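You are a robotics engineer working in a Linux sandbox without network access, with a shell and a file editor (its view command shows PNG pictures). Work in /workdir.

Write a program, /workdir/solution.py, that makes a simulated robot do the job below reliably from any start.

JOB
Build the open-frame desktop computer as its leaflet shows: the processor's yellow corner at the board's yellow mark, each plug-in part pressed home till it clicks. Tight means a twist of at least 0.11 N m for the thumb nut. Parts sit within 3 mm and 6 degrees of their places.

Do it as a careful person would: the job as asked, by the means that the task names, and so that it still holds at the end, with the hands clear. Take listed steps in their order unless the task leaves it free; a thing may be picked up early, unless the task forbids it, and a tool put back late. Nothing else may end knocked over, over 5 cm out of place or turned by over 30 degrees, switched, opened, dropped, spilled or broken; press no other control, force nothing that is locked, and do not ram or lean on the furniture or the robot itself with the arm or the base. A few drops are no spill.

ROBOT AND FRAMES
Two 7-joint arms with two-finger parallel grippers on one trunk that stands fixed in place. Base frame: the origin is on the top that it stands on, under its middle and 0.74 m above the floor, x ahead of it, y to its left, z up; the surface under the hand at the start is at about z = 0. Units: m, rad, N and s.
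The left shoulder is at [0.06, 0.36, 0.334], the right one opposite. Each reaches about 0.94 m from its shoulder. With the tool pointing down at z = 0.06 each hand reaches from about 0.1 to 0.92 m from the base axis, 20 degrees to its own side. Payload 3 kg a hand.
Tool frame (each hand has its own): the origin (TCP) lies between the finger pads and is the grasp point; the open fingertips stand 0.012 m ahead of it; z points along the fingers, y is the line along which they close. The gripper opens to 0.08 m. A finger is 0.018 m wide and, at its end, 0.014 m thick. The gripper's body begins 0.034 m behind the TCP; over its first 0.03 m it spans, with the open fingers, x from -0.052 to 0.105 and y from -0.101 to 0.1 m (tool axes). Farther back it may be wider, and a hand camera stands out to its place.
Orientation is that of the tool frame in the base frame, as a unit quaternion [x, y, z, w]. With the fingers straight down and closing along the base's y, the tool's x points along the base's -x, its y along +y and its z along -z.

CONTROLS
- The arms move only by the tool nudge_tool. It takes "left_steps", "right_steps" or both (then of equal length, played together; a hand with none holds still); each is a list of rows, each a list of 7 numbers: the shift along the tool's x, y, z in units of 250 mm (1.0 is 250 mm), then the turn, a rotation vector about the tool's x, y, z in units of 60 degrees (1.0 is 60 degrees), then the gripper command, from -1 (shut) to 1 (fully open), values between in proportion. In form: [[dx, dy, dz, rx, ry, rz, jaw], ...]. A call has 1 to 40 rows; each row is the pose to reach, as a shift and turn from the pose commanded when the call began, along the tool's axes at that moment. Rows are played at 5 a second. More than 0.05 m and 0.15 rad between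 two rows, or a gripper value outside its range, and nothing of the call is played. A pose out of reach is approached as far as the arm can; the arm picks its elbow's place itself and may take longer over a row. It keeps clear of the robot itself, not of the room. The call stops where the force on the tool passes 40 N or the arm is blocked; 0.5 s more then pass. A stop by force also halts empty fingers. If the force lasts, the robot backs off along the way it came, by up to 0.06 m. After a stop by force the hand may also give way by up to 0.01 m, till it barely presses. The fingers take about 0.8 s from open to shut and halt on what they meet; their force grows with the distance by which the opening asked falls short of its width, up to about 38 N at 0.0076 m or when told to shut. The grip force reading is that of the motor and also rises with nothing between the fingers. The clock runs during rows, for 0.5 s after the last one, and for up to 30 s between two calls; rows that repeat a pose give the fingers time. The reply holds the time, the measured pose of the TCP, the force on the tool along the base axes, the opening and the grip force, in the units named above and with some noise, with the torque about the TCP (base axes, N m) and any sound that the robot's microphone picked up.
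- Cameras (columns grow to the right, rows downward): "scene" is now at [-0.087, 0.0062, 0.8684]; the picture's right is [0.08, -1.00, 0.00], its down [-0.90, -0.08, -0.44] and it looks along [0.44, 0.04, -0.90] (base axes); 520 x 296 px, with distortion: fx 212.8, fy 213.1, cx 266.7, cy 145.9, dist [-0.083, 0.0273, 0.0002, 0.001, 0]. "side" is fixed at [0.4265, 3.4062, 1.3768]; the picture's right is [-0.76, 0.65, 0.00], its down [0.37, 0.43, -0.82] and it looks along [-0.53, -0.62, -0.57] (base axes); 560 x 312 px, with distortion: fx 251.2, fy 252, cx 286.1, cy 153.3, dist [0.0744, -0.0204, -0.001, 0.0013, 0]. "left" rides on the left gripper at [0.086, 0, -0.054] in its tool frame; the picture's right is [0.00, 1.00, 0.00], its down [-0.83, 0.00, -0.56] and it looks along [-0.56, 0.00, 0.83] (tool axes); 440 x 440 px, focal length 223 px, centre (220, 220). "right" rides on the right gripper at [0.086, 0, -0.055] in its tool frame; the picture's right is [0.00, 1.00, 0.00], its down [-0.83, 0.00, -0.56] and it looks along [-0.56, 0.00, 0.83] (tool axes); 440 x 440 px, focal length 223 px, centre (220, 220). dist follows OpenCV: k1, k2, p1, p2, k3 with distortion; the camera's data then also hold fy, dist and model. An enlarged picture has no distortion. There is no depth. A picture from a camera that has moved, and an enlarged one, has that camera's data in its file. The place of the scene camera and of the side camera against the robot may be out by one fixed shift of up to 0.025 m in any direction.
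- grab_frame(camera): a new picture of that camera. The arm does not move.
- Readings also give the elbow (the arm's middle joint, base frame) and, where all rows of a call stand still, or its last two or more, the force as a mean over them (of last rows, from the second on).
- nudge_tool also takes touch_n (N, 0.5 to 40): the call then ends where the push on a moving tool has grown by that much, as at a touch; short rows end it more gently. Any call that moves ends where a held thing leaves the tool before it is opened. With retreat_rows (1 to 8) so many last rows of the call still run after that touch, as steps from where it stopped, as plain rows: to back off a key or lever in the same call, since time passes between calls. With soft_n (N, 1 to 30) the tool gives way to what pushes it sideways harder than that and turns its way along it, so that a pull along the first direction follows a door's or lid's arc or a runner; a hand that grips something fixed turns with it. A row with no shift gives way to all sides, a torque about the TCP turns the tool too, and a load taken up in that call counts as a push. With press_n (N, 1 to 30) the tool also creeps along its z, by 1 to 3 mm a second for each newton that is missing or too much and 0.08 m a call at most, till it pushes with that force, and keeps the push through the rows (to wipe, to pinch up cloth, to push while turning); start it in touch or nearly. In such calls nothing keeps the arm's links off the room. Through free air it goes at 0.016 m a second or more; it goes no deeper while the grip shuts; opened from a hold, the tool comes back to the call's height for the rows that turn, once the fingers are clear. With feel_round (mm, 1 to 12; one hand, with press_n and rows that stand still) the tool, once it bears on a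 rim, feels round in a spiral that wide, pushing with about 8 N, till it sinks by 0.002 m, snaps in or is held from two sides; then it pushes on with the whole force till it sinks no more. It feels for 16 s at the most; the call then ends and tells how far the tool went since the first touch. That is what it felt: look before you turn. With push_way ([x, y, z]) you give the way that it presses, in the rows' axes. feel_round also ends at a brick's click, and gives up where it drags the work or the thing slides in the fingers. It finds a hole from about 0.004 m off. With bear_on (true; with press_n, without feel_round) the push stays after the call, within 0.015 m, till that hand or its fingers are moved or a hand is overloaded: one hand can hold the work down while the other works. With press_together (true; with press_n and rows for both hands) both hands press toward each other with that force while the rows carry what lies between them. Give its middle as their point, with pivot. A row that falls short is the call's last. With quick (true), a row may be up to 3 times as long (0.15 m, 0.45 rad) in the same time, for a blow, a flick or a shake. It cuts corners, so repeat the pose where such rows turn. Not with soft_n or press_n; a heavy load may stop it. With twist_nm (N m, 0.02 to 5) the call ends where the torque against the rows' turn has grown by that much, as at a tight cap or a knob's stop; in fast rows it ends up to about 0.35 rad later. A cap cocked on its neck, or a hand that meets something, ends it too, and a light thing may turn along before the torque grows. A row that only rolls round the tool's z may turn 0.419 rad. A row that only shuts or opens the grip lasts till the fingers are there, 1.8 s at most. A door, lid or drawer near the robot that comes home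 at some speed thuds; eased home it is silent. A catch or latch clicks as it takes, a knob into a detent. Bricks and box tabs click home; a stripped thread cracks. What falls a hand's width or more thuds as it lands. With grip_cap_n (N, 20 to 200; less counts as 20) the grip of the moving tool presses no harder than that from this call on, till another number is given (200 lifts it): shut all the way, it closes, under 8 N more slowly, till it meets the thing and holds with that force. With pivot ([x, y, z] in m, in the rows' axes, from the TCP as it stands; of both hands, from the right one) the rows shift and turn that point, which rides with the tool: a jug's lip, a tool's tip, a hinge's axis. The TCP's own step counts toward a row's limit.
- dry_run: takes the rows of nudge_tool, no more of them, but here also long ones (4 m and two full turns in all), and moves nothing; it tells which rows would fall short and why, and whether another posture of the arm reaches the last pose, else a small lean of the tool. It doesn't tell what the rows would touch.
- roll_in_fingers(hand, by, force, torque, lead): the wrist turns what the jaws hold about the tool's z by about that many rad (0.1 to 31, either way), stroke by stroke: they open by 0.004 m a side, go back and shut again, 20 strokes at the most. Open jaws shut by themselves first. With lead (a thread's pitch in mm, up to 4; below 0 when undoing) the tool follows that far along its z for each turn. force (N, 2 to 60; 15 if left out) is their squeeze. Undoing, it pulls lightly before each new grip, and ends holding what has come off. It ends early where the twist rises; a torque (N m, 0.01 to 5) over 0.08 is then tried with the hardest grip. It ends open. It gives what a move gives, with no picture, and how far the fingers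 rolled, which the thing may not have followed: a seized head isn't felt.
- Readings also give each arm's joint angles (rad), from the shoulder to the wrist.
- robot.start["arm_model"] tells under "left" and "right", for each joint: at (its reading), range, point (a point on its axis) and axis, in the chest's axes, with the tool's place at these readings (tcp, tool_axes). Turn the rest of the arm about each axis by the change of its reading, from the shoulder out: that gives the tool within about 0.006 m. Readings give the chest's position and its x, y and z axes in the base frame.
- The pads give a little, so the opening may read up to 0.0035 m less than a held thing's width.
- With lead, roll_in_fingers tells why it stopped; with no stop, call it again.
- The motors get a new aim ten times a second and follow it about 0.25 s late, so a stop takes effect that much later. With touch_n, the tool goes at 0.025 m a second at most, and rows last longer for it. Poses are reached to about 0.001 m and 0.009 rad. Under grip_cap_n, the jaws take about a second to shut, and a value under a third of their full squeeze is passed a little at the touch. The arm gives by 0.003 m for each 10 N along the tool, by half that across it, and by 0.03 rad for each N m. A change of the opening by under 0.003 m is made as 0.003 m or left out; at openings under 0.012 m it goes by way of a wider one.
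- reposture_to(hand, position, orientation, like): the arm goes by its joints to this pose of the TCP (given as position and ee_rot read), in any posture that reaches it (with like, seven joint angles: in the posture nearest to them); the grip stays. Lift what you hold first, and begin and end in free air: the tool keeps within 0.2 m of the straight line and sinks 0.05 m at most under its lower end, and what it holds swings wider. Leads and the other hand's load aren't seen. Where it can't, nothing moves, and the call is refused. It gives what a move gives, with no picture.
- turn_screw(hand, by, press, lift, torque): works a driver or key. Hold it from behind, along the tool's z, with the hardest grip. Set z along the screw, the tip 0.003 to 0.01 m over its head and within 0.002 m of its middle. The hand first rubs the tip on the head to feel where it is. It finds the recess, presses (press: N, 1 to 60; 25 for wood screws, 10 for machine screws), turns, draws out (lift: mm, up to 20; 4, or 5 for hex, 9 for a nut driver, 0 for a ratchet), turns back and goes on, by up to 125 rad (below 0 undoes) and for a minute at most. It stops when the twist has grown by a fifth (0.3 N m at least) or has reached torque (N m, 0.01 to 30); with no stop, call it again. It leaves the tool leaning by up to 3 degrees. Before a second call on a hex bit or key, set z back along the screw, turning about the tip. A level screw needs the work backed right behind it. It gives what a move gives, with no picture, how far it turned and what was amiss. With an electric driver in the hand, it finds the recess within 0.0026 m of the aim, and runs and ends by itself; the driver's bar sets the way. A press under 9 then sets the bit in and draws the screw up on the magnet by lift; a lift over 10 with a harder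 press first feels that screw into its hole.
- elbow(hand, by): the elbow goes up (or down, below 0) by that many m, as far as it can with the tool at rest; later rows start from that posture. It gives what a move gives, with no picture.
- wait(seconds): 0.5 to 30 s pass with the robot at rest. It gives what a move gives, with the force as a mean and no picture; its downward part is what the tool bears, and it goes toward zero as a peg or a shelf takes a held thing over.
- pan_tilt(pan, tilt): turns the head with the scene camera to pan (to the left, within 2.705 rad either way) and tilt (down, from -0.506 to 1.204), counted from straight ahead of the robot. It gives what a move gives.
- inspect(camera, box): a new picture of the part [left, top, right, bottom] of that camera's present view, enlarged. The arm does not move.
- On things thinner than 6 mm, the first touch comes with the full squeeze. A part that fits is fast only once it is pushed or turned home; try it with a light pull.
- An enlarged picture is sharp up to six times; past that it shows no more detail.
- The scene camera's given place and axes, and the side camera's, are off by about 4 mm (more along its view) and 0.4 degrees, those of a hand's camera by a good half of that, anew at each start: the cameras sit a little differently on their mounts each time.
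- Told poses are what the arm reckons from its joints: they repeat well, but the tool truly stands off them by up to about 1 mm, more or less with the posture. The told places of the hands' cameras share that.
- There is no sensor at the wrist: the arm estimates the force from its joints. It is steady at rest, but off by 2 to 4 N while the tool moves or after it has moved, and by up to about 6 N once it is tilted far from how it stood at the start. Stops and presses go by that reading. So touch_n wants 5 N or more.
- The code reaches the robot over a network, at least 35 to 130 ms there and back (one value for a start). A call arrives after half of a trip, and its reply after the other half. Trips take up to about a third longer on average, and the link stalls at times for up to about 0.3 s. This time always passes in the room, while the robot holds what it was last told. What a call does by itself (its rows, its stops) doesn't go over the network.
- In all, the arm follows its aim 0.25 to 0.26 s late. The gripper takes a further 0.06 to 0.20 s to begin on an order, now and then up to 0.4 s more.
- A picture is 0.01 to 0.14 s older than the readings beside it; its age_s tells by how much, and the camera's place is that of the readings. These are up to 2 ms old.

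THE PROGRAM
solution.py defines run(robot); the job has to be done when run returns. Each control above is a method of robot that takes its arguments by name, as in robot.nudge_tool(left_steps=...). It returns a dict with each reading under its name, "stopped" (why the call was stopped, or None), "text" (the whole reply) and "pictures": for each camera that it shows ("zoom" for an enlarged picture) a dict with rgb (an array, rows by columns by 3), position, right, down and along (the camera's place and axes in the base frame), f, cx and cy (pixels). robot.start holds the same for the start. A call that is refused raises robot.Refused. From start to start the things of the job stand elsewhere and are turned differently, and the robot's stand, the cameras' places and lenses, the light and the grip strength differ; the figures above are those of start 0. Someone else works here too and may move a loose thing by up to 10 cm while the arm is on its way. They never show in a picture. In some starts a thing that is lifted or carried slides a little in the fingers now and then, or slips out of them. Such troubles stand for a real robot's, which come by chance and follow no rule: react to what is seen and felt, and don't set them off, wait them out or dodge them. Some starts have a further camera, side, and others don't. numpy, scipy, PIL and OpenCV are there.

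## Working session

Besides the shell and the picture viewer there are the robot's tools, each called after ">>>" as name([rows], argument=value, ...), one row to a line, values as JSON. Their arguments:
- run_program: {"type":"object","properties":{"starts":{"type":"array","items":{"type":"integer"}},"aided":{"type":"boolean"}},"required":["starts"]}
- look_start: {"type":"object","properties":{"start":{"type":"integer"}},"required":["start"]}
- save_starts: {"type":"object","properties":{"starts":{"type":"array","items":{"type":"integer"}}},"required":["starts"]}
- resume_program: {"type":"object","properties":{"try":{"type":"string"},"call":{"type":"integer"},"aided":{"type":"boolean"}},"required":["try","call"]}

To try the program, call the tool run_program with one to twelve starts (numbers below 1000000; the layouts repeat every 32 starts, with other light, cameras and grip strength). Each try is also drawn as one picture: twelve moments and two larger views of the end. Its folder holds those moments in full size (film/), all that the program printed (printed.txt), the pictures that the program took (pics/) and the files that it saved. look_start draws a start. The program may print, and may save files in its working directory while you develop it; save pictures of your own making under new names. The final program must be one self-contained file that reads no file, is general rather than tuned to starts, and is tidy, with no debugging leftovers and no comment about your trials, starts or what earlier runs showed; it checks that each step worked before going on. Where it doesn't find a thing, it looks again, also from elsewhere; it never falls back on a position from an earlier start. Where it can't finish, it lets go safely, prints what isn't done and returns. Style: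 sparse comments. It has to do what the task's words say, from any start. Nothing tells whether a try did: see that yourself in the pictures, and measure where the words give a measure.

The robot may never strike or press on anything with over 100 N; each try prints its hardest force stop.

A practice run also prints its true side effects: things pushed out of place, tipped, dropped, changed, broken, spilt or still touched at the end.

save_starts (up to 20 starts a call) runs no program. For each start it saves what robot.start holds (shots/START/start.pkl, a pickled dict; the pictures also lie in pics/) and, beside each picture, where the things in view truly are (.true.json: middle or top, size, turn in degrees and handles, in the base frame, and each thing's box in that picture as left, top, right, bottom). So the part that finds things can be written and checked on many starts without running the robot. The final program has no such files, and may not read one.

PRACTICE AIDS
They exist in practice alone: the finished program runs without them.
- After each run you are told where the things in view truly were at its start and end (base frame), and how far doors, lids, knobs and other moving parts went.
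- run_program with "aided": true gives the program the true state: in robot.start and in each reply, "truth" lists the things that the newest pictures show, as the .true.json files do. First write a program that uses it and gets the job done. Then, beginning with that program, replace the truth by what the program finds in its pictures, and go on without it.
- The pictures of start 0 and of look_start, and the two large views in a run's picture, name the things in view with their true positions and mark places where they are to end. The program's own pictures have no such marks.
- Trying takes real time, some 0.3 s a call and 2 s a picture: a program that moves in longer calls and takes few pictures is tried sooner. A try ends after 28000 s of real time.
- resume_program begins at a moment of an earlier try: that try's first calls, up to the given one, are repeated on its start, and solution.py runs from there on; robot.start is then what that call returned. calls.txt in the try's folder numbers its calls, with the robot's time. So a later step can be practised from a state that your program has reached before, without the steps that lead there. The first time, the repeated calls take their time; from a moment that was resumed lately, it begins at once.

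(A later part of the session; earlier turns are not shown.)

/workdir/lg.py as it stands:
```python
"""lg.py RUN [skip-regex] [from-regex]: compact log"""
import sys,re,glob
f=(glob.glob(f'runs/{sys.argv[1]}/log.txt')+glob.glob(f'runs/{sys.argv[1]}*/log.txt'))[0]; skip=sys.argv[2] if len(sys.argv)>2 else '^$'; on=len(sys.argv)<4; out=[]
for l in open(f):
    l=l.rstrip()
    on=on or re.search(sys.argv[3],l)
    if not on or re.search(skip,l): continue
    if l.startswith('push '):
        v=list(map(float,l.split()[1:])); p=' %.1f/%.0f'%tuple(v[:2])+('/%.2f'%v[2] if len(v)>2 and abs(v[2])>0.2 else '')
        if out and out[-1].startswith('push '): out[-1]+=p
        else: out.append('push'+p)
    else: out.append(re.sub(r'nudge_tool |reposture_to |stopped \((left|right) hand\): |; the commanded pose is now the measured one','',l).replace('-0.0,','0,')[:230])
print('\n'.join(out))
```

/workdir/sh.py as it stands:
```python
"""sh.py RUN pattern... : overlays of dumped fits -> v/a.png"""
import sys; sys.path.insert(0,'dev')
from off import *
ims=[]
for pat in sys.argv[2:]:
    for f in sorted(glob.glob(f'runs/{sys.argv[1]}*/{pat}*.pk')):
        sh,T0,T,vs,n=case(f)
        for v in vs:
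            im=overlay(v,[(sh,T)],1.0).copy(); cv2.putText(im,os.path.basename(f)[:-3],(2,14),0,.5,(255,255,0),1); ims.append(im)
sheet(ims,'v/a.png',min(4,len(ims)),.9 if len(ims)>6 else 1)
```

```bash
cd /workdir && python3 lg.py 038_start13 'option|^found|^room|^calib|^overview|^survey|^pinches|nut seen|^strokes|^stud' 'checkpoint 11 ' | head -32 | cut -c1-200; python3 lg.py 038_start13 '^locate|^leads|^push' 'plan wireless' | head -16 | cut -c1-170; python3 sh.py 038_start13 '120?_loc' '121?_loc' '12[12]?_held' '123?_held' '125?_loc' '126?_pin' '127?_pin'
```

```text
== checkpoint 11 call 988 t 1847.1 real 1440
plan drive 8.21 right grip 12.4,0.0,19.3,180.0,0.0,180.0 depth 5.5 open 36.0 248.5,-482.3,19.3,180.0,0.0,118.7 None
locate drive 0.8 0.45 242.9,-471.5,-0.1,-0.1,0.2,-61.1 moved 0.4,-0.2,-0.1,0.2,0.2,0.3
#996 {'touch_n': 14} z 203.2 F 0.8,-0.4,-1.1 Mz 0.04 w 50.0 right hand out of reach, approached as far as the arm can: row 3 (row 3: joint 2, 4 at its end (1 is at the shoulder); short by 0.018 m and 
plan drive 8.28 right grip -12.4,0.0,19.3,180.0,0.0,180.0 depth 5.5 open 36.0 237.0,-460.7,19.3,-179.9,-0.2,118.9 None
#998 REFUSED it found no way there; nothing moved
locate drive 0.09 1.35 237.0,-480.5,0.0,-0.1,0.2,-57.5 moved -5.9,-9.0,0.1,0,0,3.6
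locate drive 0.09 1.35 243.4,-484.3,-1.3,-0.1,0.2,-71.0 moved 0.5,-12.8,-1.3,0,0,-9.9
LOST drive 242.9,-471.5,-0.1,-0.1,0.2,-61.1
FOUND drive 1.21 225.9,-502.1,2.9,-17.8,0,160.9 225.2,-504.0,9.0
excess 9.39 5 rough 4.83
plan drive 4.83 right grip -3.5,-1.1,17.6,-170.5,10.7,0.6 depth 16.23 open 29.3 227.8,-507.4,20.0,171.4,10.4,158.1 None
locate drive 0.47 0.27 227.5,-504.4,0.9,-9.2,0.7,160.8 moved 1.9,-1.3,-1.8,-8.4,2.1,-0.1
#1023 REFUSED it found no way there; nothing moved
#1024 {'touch_n': 14} z 155.7 F 2.2,-0.6,-0.4 Mz 0.0 w 50.0 the right forearm leant on something, up to 15 N
#1025 REFUSED it found no way there; nothing moved
#1026 {'touch_n': 14} z 125.1 F -0.4,-0.7,-1.3 Mz -0.02 w 50.0 stopped in row 2 (right hand): the arm was blocked (arm near the robot's body)
plan drive 9.31 right grip -12.4,0.0,19.3,180.0,0.0,180.0 depth 5.5 open 36.0 214.6,-503.1,19.8,170.8,0.7,160.8 None
locate drive 0.58 0.17 225.9,-504.8,-1.5,1.2,-1.7,-18.7 moved -1.5,0.5,-2.3,-7.8,1.7,0.3
#1037 REFUSED it found no way there; nothing moved
#1038 {} z 55.5 F -1.8,2.5,11.0 Mz 0.03 w 50.5 the force on the tool passed its limit at 48 N (the readings are from after the stop)
#1039 {'touch_n': 14} z 56.2 F -1.3,2.6,6.7 Mz 0.04 w 50.3 stopped in row 2 (right hand): TOUCH (on line)
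plan drive 9.47 right grip 24.8,0.0,19.3,180.0,0.0,180.0 depth 5.5 open 36.0 248.7,-512.9,18.5,178.8,1.7,161.3 None
locate drive 0.51 0.35 227.2,-504.3,-2.5,1.2,-1.7,-18.9 moved 1.4,0.5,-1.0,-0.1,0,-0.2
#1048 {} z 62.7 F -0.1,0.2,10.0 Mz -0.08 w 50.0 the force on the tool passed its limit at 40 N (the readings are from after the stop)
#1049 {'touch_n': 14} z 62.5 F -1.2,-1.0,5.1 Mz -0.08 w 50.0 stopped in row 1 (right hand): TOUCH (on line)
excess 2.97 2 rough 5.41
plan drive 9.47 right grip 31.0,0.0,19.3,180.0,0.0,180.0 depth 5.5 open 36.0 197.2,-494.5,15.8,-178.8,-1.7,-18.9 None
locate drive 0.61 0.53 225.9,-503.0,-1.7,-1.2,1.8,160.7 moved -1.3,1.4,0.8,0,0,-0.4
locate drive 0.39 0.33 226.0,-503.3,0.2,-1.2,1.7,160.7 moved 0.1,-0.3,1.9,0.0,0.1,0.0
#1061 {'touch_n': 7} z 20.2 F -0.4,-0.4,2.0 Mz 0.03 w 36.0 stopped in row 6 (right hand): TOUCH (on line)
width 19.0 for 20.0 N 39.3 0.2,-0.2,-1.8
plan wireless card 2.36 right grip 0.0,-1.2,22.0,180.0,0.0,0.0 depth 22 open 20.0 388.0,-440.3,31.0,180.0,0,-88.6 None
room 4.92
width 3.5 for 4.0 N 39.5 -0.1,0.5,0.1
regard wireless card 0.41 -0.1,0.0,0,-0.0 0.43 0.1,0.0,-1.7,0.0
base 0.43 0.7,-0.7,1.0 318.5,-9.5,30.1,-91.2
regard wireless card 0.4 0.1,0.0,0.0,-0.0 0.41 0,0.0,-0.6,0.0
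base 0.38 -0.1,-0.1,-0.3 318.2,-9.3,29.8,-91.3
regard wireless card 0.49 -0.9,0.0,-0.2,-0.0 0.52 0.0,0.0,-1.6,0.0
rise 0.0 depth 22.0
#1235 {'touch_n': 7} z 51.5 F 0.7,-1.7,1.9 Mz -0.03 w 3.5 stopped in row 6 (right hand): TOUCH (on line)
lowered 0 0 -0.8,-0.1,-1.5 1.0
pressed -20.12 0
pressed -23.12 0
plan wireless card 1.93 left grip 0.0,-1.2,22.0,180.0,0.0,180.0 depth 22 open 20.0 390.9,25.0,53.2,-180.0,0.1,88.7 None
LOST wireless card 392.1,24.9,31.2,0,-0.1,-91.3
    option -0.05 0.22 0.06 0 360.6,44.4,55.2,67.6,-79.0,135.8
```

View /workdir/v/a.png

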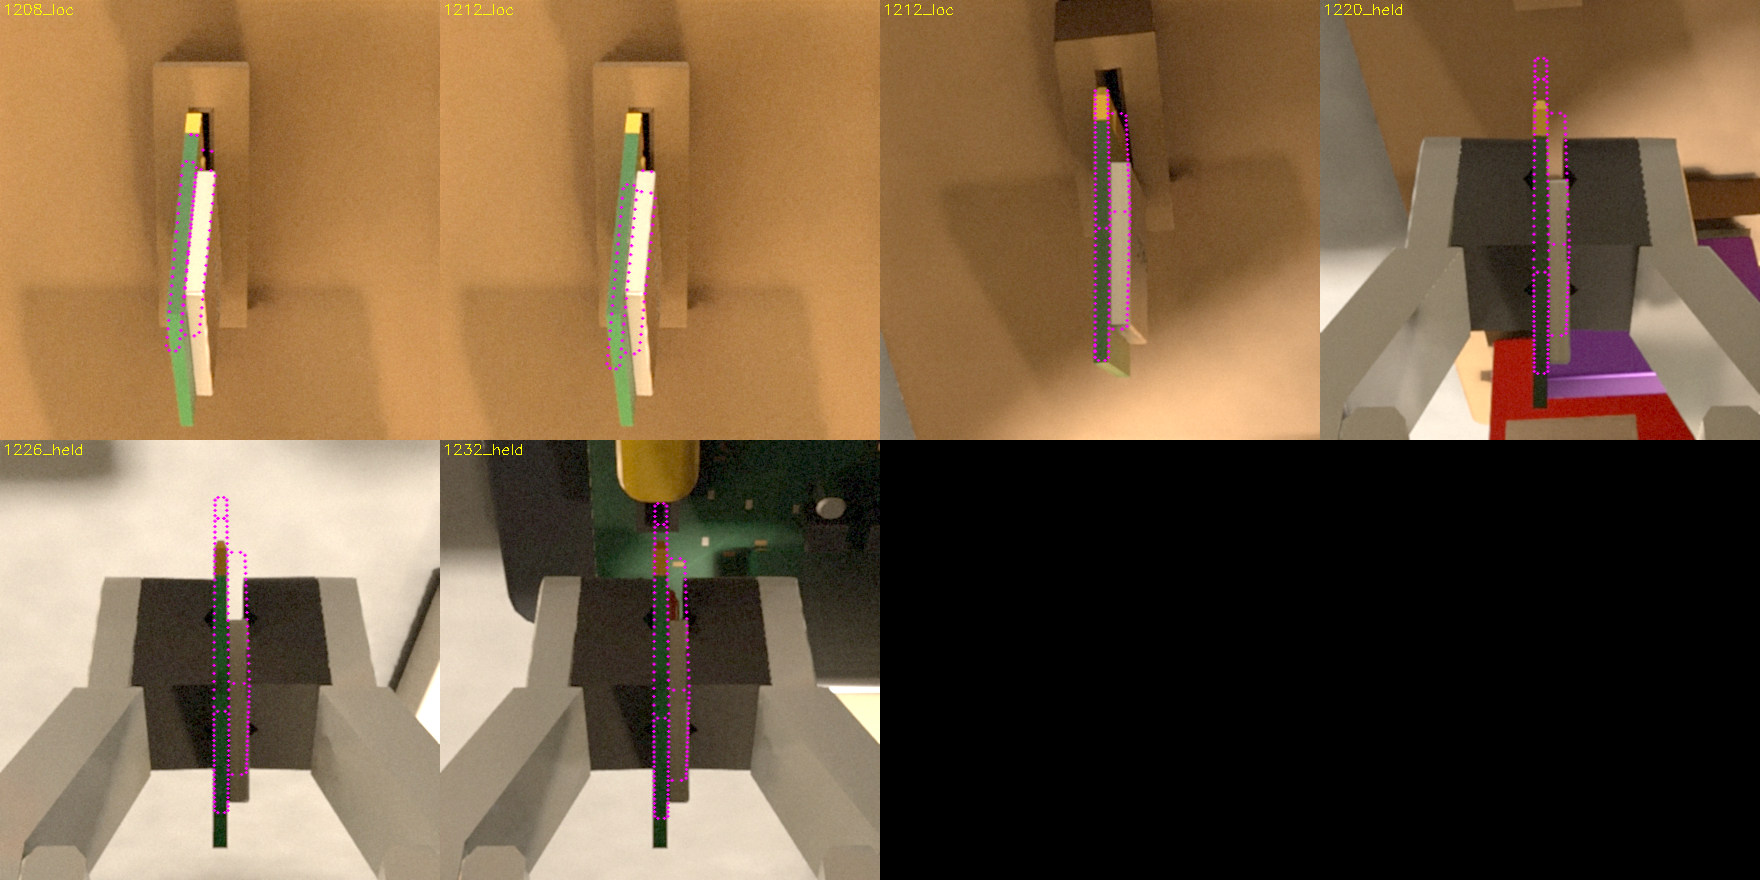

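```bash
cd /workdir && wc -l dev/*.py && cat dev/p0_base.py dev/p3_arm.py
```

```text
    53 dev/arm1.py
     7 dev/ck.py
    10 dev/dbg.py
    64 dev/dev.py
    23 dev/e1.py
    18 dev/e2.py
     8 dev/ed.py
    35 dev/kin0.py
    36 dev/lib0.py
    13 dev/m1.py
    21 dev/m10.py
    12 dev/m2.py
    15 dev/m3.py
     9 dev/m4.py
    11 dev/m5.py
    31 dev/m6.py
    72 dev/m7.py
    34 dev/m8.py
    36 dev/m9.py
   132 dev/off.py
    90 dev/p0_base.py
   323 dev/p1_fit.py
   165 dev/p2_find.py
   140 dev/p2_parts.py
   151 dev/p2_stray.py
   185 dev/p3_arm.py
   274 dev/p4_hand.py
   251 dev/p5_bench.py
   284 dev/p6_grip.py
   701 dev/p7_job.py
    16 dev/plot.py
    25 dev/x.py
  3245 total
"""Builds the open-frame desktop computer. Lengths are in mm, angles in degrees unless named otherwise."""
import contextlib
import functools
import itertools

import cv2
import numpy as np
from scipy.ndimage import median_filter, percentile_filter
from scipy.spatial import ConvexHull
from scipy.spatial.transform import Rotation

norm = np.linalg.norm


class Trouble(Exception):
    pass


class Lost(Exception):
    """The part at hand is not where it was thought to be."""


# ---------------------------------------------------------------- poses

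def pose(x=0.0, y=0.0, z=0.0, rx=0.0, ry=0.0, rz=0.0):
    T = np.eye(4)
    T[:3, :3] = Rotation.from_euler('xyz', [rx, ry, rz], degrees=True).as_matrix()
    T[:3, 3] = x, y, z
    return T


def twist(v):
    T = np.eye(4)
    T[:3, :3] = Rotation.from_rotvec(v[3:], degrees=True).as_matrix()
    T[:3, 3] = v[:3]
    return T


def untwist(T):
    return np.r_[T[:3, 3], Rotation.from_matrix(T[:3, :3]).as_rotvec(degrees=True)]


def inv(T):
    S = np.eye(4)
    S[:3, :3] = T[:3, :3].T
    S[:3, 3] = -T[:3, :3].T @ T[:3, 3]
    return S


def rigid(T):
    return twist(untwist(T))


def apply(T, P):
    return np.asarray(P, float) @ T[:3, :3].T + T[:3, 3]


def shifted(T, x=0.0, y=0.0, z=0.0):
    return pose(x, y, z) @ T


def turned(T, about, **angles):
    return pose(*about, **angles) @ pose(*-np.asarray(about)) @ T


def yaw_of(T):
    return np.degrees(np.arctan2(T[1, 0], T[0, 0]))


def tilt_of(T):
    return np.degrees(np.arccos(np.clip(T[2, 2], -1, 1)))


def wrap(angle, period=360.0):
    return (angle + period / 2) % period - period / 2


def unit(v):
    return v / np.maximum(norm(v, axis=-1, keepdims=True), 1e-9)


def gap(A, B):
    d = untwist(inv(A) @ B)
    return norm(d[:3]), norm(d[3:])


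def near(A, B, shift, turn):
    return bool((np.array(gap(A, B)) < (shift, turn)).all())


# ---------------------------------------------------------------- arm postures and paths

MOUNT = pose(86.0, 0, -54.5) @ pose(ry=-34.1) @ pose(rz=90)
SHOULDERS = np.array([(60.0, 360.0), (60.0, -360.0)])
WRIST_BEND = 0.3  # rad; with a straighter wrist the robot may refuse to stop
HAND_BALLS = np.array([(0, y, -68, 38) for y in (-68, -23, 23, 68)] + [(82, 0, -66, 33), (45, 0, -88, 22), (-38, 0, -63, 26)]
                      + [(0, y, -9, 21) for y in (-48, -16, 16, 48)], float)


def hand_down(x, y, z, yaw=0.0, lean=0.0):
    """Fingers down, the camera toward the robot at yaw 0; a lean of 34 has the camera look straight down."""
    return pose(x, y, z, rz=yaw) @ pose(ry=180 + lean)


def beads(a, b, radius):
    n = int(norm(np.subtract(b, a)) / radius) + 2
    return np.c_[np.linspace(a, b, n), np.full(n, radius)]


STAND = np.vstack([beads((5, 0, 120), (-160, 0, 830), 22), beads((-80, 0, 100), (42, 0, 100), 35),
                   [(0, 0, 30, 54), (-120, 0, 890, 75)]]
                  + [np.r_[beads((x, y, 110), (x, y, 260), 78), beads((x - 5, y, 35), (x - 80, y, 35), 80)]
                     for x, y in SHOULDERS])


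class Chain:
    """One arm's kinematics, with balls that cover its links."""

    def __init__(self, model, chest):
        self.at, self.limits = np.array(model['at']), np.array(model['range'])
        self.points = P = apply(chest, 1000 * np.array(model['point']))
        self.axes = A = unit(np.array(model['axis']))
        tool = pose(*(1000 * np.array(model['tcp'])))
        tool[:3, :3] = Rotation.from_matrix(np.array(model['tool_axes']).T).as_matrix()
        self.tool = chest @ tool
        self.K = np.array([np.cross(np.eye(3), a) for a in A])
        fore = A[4] * np.sign(A[4] @ (P[4] - P[3]))
        balls = [(0, P[0] + s * A[1], 62) for s in (-55, 55)]
        balls += [(2, P[0] + t * (P[2] - P[0]), 60) for t in (0.3, 0.55, 0.8)]
        balls += [(2, P[3] + s * A[3], 62) for s in (-55, 55)]
        balls += [(4, P[4] - d * fore, 60) for d in (320, 250, 190)]
        balls += [(4, P[4] - d * fore + s * A[5], r) for d, r in ((125, 42), (62, 46), (0, 52)) for s in (-55, 55)]
        balls += [(6, apply(self.tool, (0, 0, -d)), 48) for d in (250, 187, 125)]
        balls += [(6, apply(self.tool, b[:3]), b[3]) for b in HAND_BALLS]
        self.link, self.middles, self.radii = (np.array(column) for column in zip(*balls))

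    def links(self, Q):
        d = (np.atleast_2d(Q) - self.at)[..., None, None]
        L = np.tile(np.eye(4), (len(d), 7, 1, 1))
        L[..., :3, :3] += np.sin(d) * self.K + (1 - np.cos(d)) * (self.K @ self.K)
        L[..., :3, 3] = self.points - (L[..., :3, :3] @ self.points[..., None])[..., 0]
        for i in range(1, 7):
            L[:, i] = L[:, i - 1] @ L[:, i]
        return L

    def tools(self, Q):
        return self.links(Q)[:, 6] @ self.tool

    def balls(self, Q, load=()):
        load = np.reshape(load, (-1, 4))
        L = self.links(Q)[:, np.r_[self.link, np.full(len(load), 6)]]
        middles = np.vstack([self.middles, apply(self.tool, load[:, :3])])
        return (L[..., :3, :3] @ middles[..., None])[..., 0] + L[..., :3, 3], np.r_[self.radii, load[:, 3]]

    def solve(self, T, Q, swing=None, rounds=45):
        """Joint angles for T from each seed in Q; `swing` asks for the elbow that far out of the upright plane."""
        Q = np.array(Q, float)
        swing = np.full(len(Q), np.nan) if swing is None else swing
        side = unit(np.cross((0, 0, 1), T[:3, 3] - 200 * T[:3, 2] - self.points[0]))
        for i in range(rounds + 1):
            L = self.links(Q)
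            F = L[:, 6] @ self.tool
            a = (L[..., :3, :3] @ self.axes[..., None])[..., 0]
            p = (L[..., :3, :3] @ self.points[..., None])[..., 0] + L[..., :3, 3]
            error = np.c_[(T[:3, 3] - F[:, :3, 3]) / 300,
                          Rotation.from_matrix(T[:3, :3] @ F[:, :3, :3].transpose(0, 2, 1)).as_rotvec()]
            if i == rounds:
                return Q, norm(error, axis=1) < 1.5e-3
            asked = np.isfinite(swing) * (0.4 if i < rounds - 10 else 0.0)
            row = (np.cross(a, p[:, 3:4] - p) @ side) * (np.arange(7) < 3) / 300 * asked[:, None]
            J = np.concatenate([np.cross(a, F[:, None, :3, 3] - p) / 300, a, row[..., None]], 2)
            error = np.c_[error, asked * (np.nan_to_num(swing) - (p[:, 3] - self.points[0]) @ side) / 300]
            for _ in range(2):
                step = np.linalg.solve(J @ J.transpose(0, 2, 1) + 2e-4 * np.eye(7), J @ error[..., None])[..., 0]
                stuck = ((Q <= self.limits[:, 0] + 0.03) & (step < 0)) | ((Q >= self.limits[:, 1] - 0.03) & (step > 0))
                if not stuck.any():
                    break
                J = J * ~stuck[..., None]
            step *= np.minimum(1, 0.4 / (norm(step, axis=1, keepdims=True) + 1e-9))
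            Q = np.clip(Q + step, self.limits[:, 0] + 0.03, self.limits[:, 1] - 0.03)

    def postures(self, T, near, spare=0):
        way = T[:3, 3] - 200 * T[:3, 2] - self.points[0]
        heading = np.arctan2(way[1], way[0]) * self.axes[0, 2]
        seeds = [(s, heading, 0.25, 0, 2.3, 0, 0.9, roll) for s in (0, -90, 90, -190, 190) for roll in (-2.6, -0.8, 1.0)]
        loose = np.vstack([near, np.random.default_rng(spare).uniform(*self.limits.T, (spare, 7))])
        seeds = np.vstack([seeds, np.c_[np.full(len(loose), np.nan), loose]])
        Q, solved = self.solve(T, seeds[:, 1:], seeds[:, 0])
        return Q[solved]

    def strain(self, Q):
        margin = np.minimum(Q - self.limits[:, 0], self.limits[:, 1] - Q)
        wanted = np.array([0.3, 0.3, 0.3, 0.14, 0.3, 0.3, 0.3])
        elbow = self.balls(Q)[0][:, 5:7, 2].mean(1)
        return (3 * (np.maximum(0, 1 - margin / wanted) ** 2).sum(1) + 0.35 * np.abs(Q[:, [2, 4]]).sum(1)
                + np.maximum(0, 560 - elbow) / 200 + 3 * np.maximum(0, 1 - np.abs(Q[:, 5]) / WRIST_BEND))


def box_distance(P, T, half):
    d = np.abs(apply(inv(T), P)) - half
    return norm(np.maximum(d, 0), axis=-1) + np.minimum(d.max(-1), 0)


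def ball_distance(P, balls):
    square = (P * P).sum(-1)[..., None] + (balls[:, :3] ** 2).sum(1) - 2 * P @ balls[:, :3].T
    return (np.sqrt(np.maximum(square, 0)) - balls[:, 3]).min(-1)


class Space:
    """What an arm has to keep off: the room's boxes, the things' boxes, the robot's stand and the other arm."""

    def __init__(self, chain, room, things, other, load=()):
        self.chain, self.room, self.things, self.load = chain, room, things, load
        self.balls = np.vstack([STAND, np.reshape(other, (-1, 4))])

    def clearance(self, Q, in_transit=True):
        B, r = self.chain.balls(Q, self.load)
        P, r = B[:, 2:], r[2:]
        hand = len(self.chain.radii) - len(HAND_BALLS) - 2
        own = ball_distance(P[:, 5:], self.balls) - r[5:] - 20 * (np.arange(5, len(r)) < hand + 7)
        far = ball_distance(P[:, :5], self.balls[np.abs(self.balls[:, 1] - self.chain.points[0, 1]) > 1]) - r[:5]
        upper = norm(P[:, hand - 3:, None] - B[:, None, :5], axis=-1).min(2) - 60 - r[hand - 3:]
        wrist = norm(P[:, 8:hand, None] - B[:, None, :3], axis=-1).min(2) - 90 - r[8:hand]
        free = np.min([box_distance(P, *b) for b in self.room], 0) - r
        low = np.min([P[..., 2]] + [box_distance(P, *b) for b in self.things], 0) - r
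        if not in_transit:
            own, free, low = own[:, :hand - 5], free[:, :hand + 7], low[:, :hand]
        return np.hstack([own, far, upper, wrist, free, low]).min(1)

    def passable(self, a, b, margin):
        return self.clearance(np.linspace(a, b, int(np.abs(b - a).max() / 0.03) + 2)).min() > margin

    def path(self, a, b, seed=0):
        margin = min(18.0, self.clearance(np.array([a, b])).min() - 2.0)
        if self.passable(a, b, margin):
            return [a, b]
        rng = np.random.default_rng(seed)
        trees = [[(a, None)], [(b, None)]]
        for k in range(900):
            middle = a + rng.uniform() * (b - a)
            aim = np.clip(middle + rng.normal(size=7) * min(1.2, 0.15 + k / 150), *(self.chain.limits.T + [[0.1], [-0.1]]))
            tips = []
            for tree in (trees if k % 2 else trees[::-1]):
                node = min(tree, key=lambda n: norm(n[0] - aim))
                line = np.linspace(node[0], aim, int(np.abs(aim - node[0]).max() / 0.03) + 2)
                blocked = np.flatnonzero(self.clearance(line) <= margin)
                if len(blocked):
                    if blocked[0] < 6:
                        break
                    aim = line[blocked[0] - 3]
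                if abs(aim[5]) < WRIST_BEND:
                    break
                tree.append((aim, node))
                tips.append((tree[-1], not len(blocked)))
            if len(tips) == 2 and tips[1][1]:
                halves = [[], []]
                for half, (node, _) in zip(halves, tips if k % 2 else tips[::-1]):
                    while node:
                        half.append(node[0])
                        node = node[1]
                return self.shortened(halves[0][::-1] + halves[1][1:], margin)
        return None

    def shortened(self, path, margin):
        for _ in range(2):
            points = [q for a, b in zip(path, path[1:]) for q in np.linspace(a, b, 4)[:-1]
                      if abs(q[5]) > WRIST_BEND or (q == a).all()] + [path[-1]]
            path, i = [points[0]], 0
            while i < len(points) - 1:
                i = next((j for j in range(len(points) - 1, i + 1, -1) if self.passable(points[i], points[j], margin)), i + 1)
                path.append(points[i])
            path = path[::-1]
        return path
```

```bash
cd /workdir && cat dev/p4_hand.py
```

```text
# ---------------------------------------------------------------- one arm with its hand and camera

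# Stretches of a pad's outline: both ends and the way out of the pad.
PAD_EDGES = np.array([((8.8, 2.5, 9.3), (8.8, 8, 9.3), (0, 0, 1)), ((8.8, 9.5, 7.5), (8.8, 9.5, -3), (0, 1, 0)),
                      ((-8, 2.5, -6.2), (-8, 7, -6.2), (0, 0, -1)), ((-0.6, 8.1, -6.2), (-6.6, 8.1, -6.2), (0, 1, 0))])


@functools.lru_cache(None)
def hand_shape(opening):
    camera, stalk = [(93, -49), (71, -62), (85, -85), (108, -70)], [(20, -88), (25, -102), (75, -66), (82, -80)]
    solids = [box(-21, 21, -101, 101, -125, -34, 'finger'), box(-52, -20, -17, 17, -82, -45, 'finger')]
    solids += [Solid([(x, y, z) for x, z in side for y in (-16, 16)], 'finger') for side in (camera, stalk)]
    outline = [(9, 0, 12), (9, 14, 12), (9, 0, -5), (10.5, 25, -22), (10.5, 25, -34), (10.5, 11, -34)]
    return Shape(solids + [Solid([(a * x, side * (opening / 2 + y), z) for x, y, z in outline for a in (-1, 1)], 'finger')
                           for side in (-1, 1)], step=4)


@functools.lru_cache(None)
def finger_shape(opening):
    return Shape(hand_shape(opening).solids[-2:], step=4)


def clearance(shape, T, things):
    """How far the shape at pose T keeps off these (shape, pose) pairs, counted up to 6 mm."""
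    least, back = 6.0, inv(T)
    middles = apply(back, [S[:3, :3] @ other.middle + S[:3, 3] for other, S in things])
    for apart, (other, S) in zip(shape.distance(middles), things):
        if apart < other.radius + least:
            corners = apply(inv(S) @ T, shape.points)
            low, high = corners.min(0) - least, corners.max(0) + least
            if (low < other.middle + other.half).all() and (high > other.middle - other.half).all():
                edges = other.edges[:, other.edges[2] > low[2]].T
                least = min(least, other.distance(corners).min(), shape.distance(apply(back @ S, edges)).min(initial=least))
    return least


def camera_pose(picture):
    T = pose(*(1000 * np.array(picture['position'])))
    T[:3, :3] = Rotation.from_matrix(np.c_[picture['right'], picture['down'], picture['along']]).as_matrix()
    return T


def pad_shift(view, tool, opening):
    """How far the dark finger pads seem to stand off their place, in the tool's axes, and how well they showed."""
    ends = np.array([(edge + np.outer((1, 1, 0), (0, opening / 2, 0))) * (1, side, 1) for edge in PAD_EDGES for side in (-1, 1)])
    a, b, out = (view.project(apply(tool, P)) for P in (ends[:, 0], ends[:, 1], ends[:, 0] + ends[:, 2]))
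    across = unit(b - a) @ np.array([[0.0, 1.0], [-1.0, 0.0]])
    across = (across * np.sign((across * (out - a)).sum(1, keepdims=True)))[:, None]
    points, best = np.linspace(ends[:, 0], ends[:, 1], 8), np.zeros(3)
    for span, grain, step in (10, 0.8, 3.0), (1.6, 0.2, 1.2), (0.4, 0.05, 1.0):
        shifts = best + grid((span, span, 1.4 * span), grain) @ MOUNT[:3, :3].T
        uv = view.project(apply(tool, points[:, :, None] + shifts))
        inner, outer = (view.sample(uv + k * step * across, 0.7 * step)[..., 0] for k in (-1, 1))
        rise = (np.exp(outer) - np.exp(inner)).mean(0)
        if step > 2:
            scores = (np.clip(outer - inner, -0.4, 0.6) - 0.3 * inner).mean((0, 1))
        else:
            scores = (rise / (np.abs(rise).max(1, keepdims=True) + 2)).mean(0)
        best = shifts[scores.argmax()]
    return best, scores.max()


def hand_looking(eye, target, yaw=0.0):
    along = unit(np.subtract(target, eye))
    right = unit(np.cross(pose(rz=yaw)[:3, 0], along))
    T = pose(*eye)
    T[:3, :3] = np.c_[right, np.cross(along, right), along]
    return T @ inv(MOUNT)


class Arm:
    """`T` is the tool's measured pose, `aim` its commanded one, `camera` the camera's true pose on the tool."""

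    def __init__(self, robot, side, bench):
        self.robot, self.side, self.bench = robot, side, bench
        self.chain = Chain(robot.start['arm_model'][side], pose(*(1000 * np.array(robot.start['chest position']))))
        self.home = hand_down(260, self.chain.points[0, 1], 480)
        self.jaw, self.other, self.attitude = 80.0, None, self.home
        self.read(robot.start)
        self.aim = self.T
        self.camera = inv(self.T) @ camera_pose(robot.start['pictures'][side])

    def read(self, reply):
        def value(name):
            return np.array(reply[f'{self.side}_{name}'], float)
        self.T = pose(*(1000 * value('position')))
        self.T[:3, :3] = Rotation.from_quat(value('ee_rot')).as_matrix()
        self.q, self.width = value('joint angles'), 1000 * float(value('grip_width'))
        self.force, self.moment, self.squeeze = value('contact_force'), value('moment'), float(value('finger_force'))
        self.stopped, self.text = reply['stopped'], reply['text']
        heard = ' '.join(line for line in self.text.split('\n') if line.startswith('heard'))
        self.bench.clicks += heard.count('snap') - heard.count('pop')

    @property
    def balked(self):
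        """The last move fell short, and not for a light touch."""
        return any(words in self.text for words in ('out of reach', 'was blocked', 'passed its limit'))

    @property
    def held(self):
        return next((thing for thing in self.bench.things if thing.on is self), None)

    def play(self, rows, **options):
        """Runs through rows of (pose, opening); tells whether it got to the end."""
        steps = [[*(untwist(inv(self.aim) @ T) / np.repeat([250, 60], 3)).tolist(), float(jaw) / 40 - 1] for T, jaw in rows]
        self.read(self.robot.nudge_tool(**{self.side + '_steps': steps}, **options))
        poses, self.jaw = [self.aim] + [T for T, _ in rows], rows[-1][1]
        arrived = not self.stopped and 'out of reach' not in self.text
        if "row's line" in self.text:
            line = [a @ twist(k * untwist(inv(a) @ b)) for a, b in zip(poses, poses[1:]) for k in np.linspace(0, 1, 30)]
            self.aim = min(line, key=lambda T: norm((T - self.T) * (60, 60, 60, 1)))
        else:
            self.aim = poses[-1] if arrived and 'press_n' not in options else self.T
        self.check_hold()
        return arrived

    def check_hold(self):
        if self.held and self.jaw == 0 and (self.width < 0.7 or 'left the tool' in self.text):
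            raise Lost

    def rows(self, a, b, step=25.0):
        d = untwist(inv(a) @ b)
        n = int(max(norm(d[:3]) / step, norm(d[3:]) / 6)) + 1
        return [(a @ twist(d * (k + 1) / n), self.jaw) for k in range(n)]

    def move(self, *goals, step=25.0, **options):
        rows = [row for a, b in zip((self.aim, *goals), goals) for row in self.rows(a, b, step)]
        return all(self.play(rows[i:i + 40], **options) for i in range(0, len(rows), 40))

    def open_to(self, opening):
        self.play([(self.aim, min(opening, 80.0))])

    @property
    def grip(self):
        return Grip(inv(self.held.local), self.width + 1)

    @property
    def load(self):
        return self.held.part.balls(self.held.local) if self.held else ()

    def space(self, other=None, hands=True):
        """With the other arm at the joint angles `other`; its hand counts only with `hands`."""
        P, r = self.other.chain.balls(self.other.q if other is None else other, self.other.load)
        count = None if hands else len(self.chain.radii) - len(HAND_BALLS) - 1
        return Space(self.chain, self.bench.room, self.bench.boxes(), np.c_[P[0], r][:count], self.load)

    def posture(self, T, space, in_transit=True, thorough=True):
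        """The least awkward joint angles for T, with their cost."""
        best = np.inf, None
        for spare in (0, 60, 300) if thorough else (0,):
            Q = self.chain.postures(T, self.q, spare)
            if len(Q):
                free = space.clearance(Q, in_transit)
                cramped = np.maximum(0, 30 - free) / 15 + np.maximum(0, 15 - free) / 1.5
                cost = self.chain.strain(Q) + cramped + 0.1 * np.abs(Q - self.q).max(1)
                cost[free < 0] = np.inf
                best = min(best, (cost.min(), Q[cost.argmin()]), key=lambda pair: pair[0])
            if best[0] < 3:
                break
        return best

    def go(self, T, q=None):
        """A planned move through free air."""
        space = self.space()
        q = self.posture(T, space)[1] if q is None else q
        if q is None:
            return False
        for attempt in range(3):
            self.rise(40 * attempt)
            path = space.path(self.q, q, attempt)
            if path and self.follow(path, T):
                return True
        log('go failed', self.side, show(T), path is None)  #dbg
        return False

    def swing(self, q, T=None):
        """One move by the joints; tells whether the robot took it on."""
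        T = self.chain.tools(q)[0] if T is None else T
        try:
            self.read(self.robot.reposture_to(hand=self.side, position=(T[:3, 3] / 1000).tolist(), like=q.tolist(),
                                              orientation=Rotation.from_matrix(T[:3, :3]).as_quat().tolist()))
        except self.robot.Refused:
            return False
        self.aim = self.T if self.stopped else T
        self.check_hold()
        return True

    def follow(self, path, T):
        for a, b in zip(path, path[1:]):
            line, count = np.linspace(a, b, 31)[1:-1], int(np.abs(b - a)[:6].max() / 1.2) + 1
            for even in np.linspace(a, b, count + 1)[1:-1]:
                q = line[(norm(line - even, axis=1) + (np.abs(line[:, 5]) < WRIST_BEND)).argmin()]
                if self.swing(q) and self.stopped:
                    return False
            if not self.swing(b, T if b is path[-1] else None) or self.stopped:
                return False
        return True

    def lifted(self, T, q, space, least=0.0, way=(0, 0, 1)):
        """The first pose on the way up from T that is clear of all things, with its joint angles."""
        best = -np.inf, T, q
        for height in np.arange(least, least + 141, 10):
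            above = shifted(T, *(height * np.array(way)))
            (q,), (solved,) = self.chain.solve(above, [q], rounds=12)
            free = space.clearance(q)[0] - height / 40
            if solved and free > best[0]:
                best = free, above, q
            if not solved or free + height / 40 > 20:
                break
        return best

    def glide(self, *goals):
        """Short moves through free air that keep the arm's posture."""
        for T in goals:
            (q,), (solved,) = self.chain.solve(T, [self.q], rounds=20)
            if not (solved and self.follow([self.q, q], T) or self.move(T, touch_n=14)):
                return False
        return True

    def rise(self, least=0.0):
        outward = unit(min(self.aim[:2, 3] - SHOULDERS, key=norm))
        for way in (0, 0, 1), (*(0.7 * outward), 0.7):
            free, above, _ = self.lifted(self.aim, self.q, self.space(), least, way)
            if gap(above, self.aim)[0] > 1:
                self.glide(above)
            if free > 0:
                break

    def park(self):
        if gap(self.T, self.home)[0] > 20 and not any(self.go(shifted(self.home, x, 0, z)) for x, z in ((0, 0), (90, 20), (170, -60))):
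            raise Trouble(f'the {self.side} arm found no way back')

    def look(self, zoom=1.0, at=None):
        middle = np.array([220.0, 220.0])
        if at is not None:
            P = apply(inv(self.T @ MOUNT), at)
            middle = np.clip(middle + 223 * P[:2] / max(P[2], 1), 220 / zoom, 440 - 220 / zoom)
        frame = np.clip(np.r_[middle - 220 / zoom, middle + 220 / zoom], 0, 440)
        self.read(self.robot.wait(seconds=0.5))
        self.check_hold()
        picture = self.robot.inspect(camera=self.side, box=frame.tolist())['pictures']['zoom']
        view = View(picture, self.T @ self.camera)
        for arm in self, self.other:
            view.moving[arm] = (finger_shape if arm is self else hand_shape)(round(arm.width)), arm.T
            if arm.held:
                view.moving[arm.held] = arm.held.part.shape, arm.held.T
        return view

    def calibrate(self):
        """Finds where the camera truly sits from a picture of the fingers."""
        self.open_to(50)
        found = []
        for lean in 0, -12, 10, -25:
            if self.go(self.home @ pose(ry=lean)):
                shift, score = pad_shift(self.look(2.1, apply(self.T, (4, 0, 2))), self.T, self.width)
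                log('calibration', self.side, shift, score)  #dbg
                found += [shift] * int(score > 0.6)
                agreed = [other for other in found if norm(other - shift) < 0.6]
                if len(agreed) > 1:
                    self.camera = shifted(self.camera, *-np.mean(agreed, 0))
                    return
        raise Trouble(f'the {self.side} camera does not show the fingers well enough')

    def frame_on(self, points, margin):
        """A picture that just takes in these points."""
        P = apply(inv(self.T @ MOUNT), points)
        uv = P[:, :2] / np.maximum(P[:, 2:], 20)
        low, high = np.maximum(uv.min(0), -0.98), np.minimum(uv.max(0), 0.98)
        half = (high - low).max() / 2 + margin / np.median(P[:, 2])
        view = self.look(np.clip(0.98 / half, 1, 6), apply(self.T @ MOUNT, 100 * np.r_[(low + high) / 2, 1]))
        view.close = True
        return view
```

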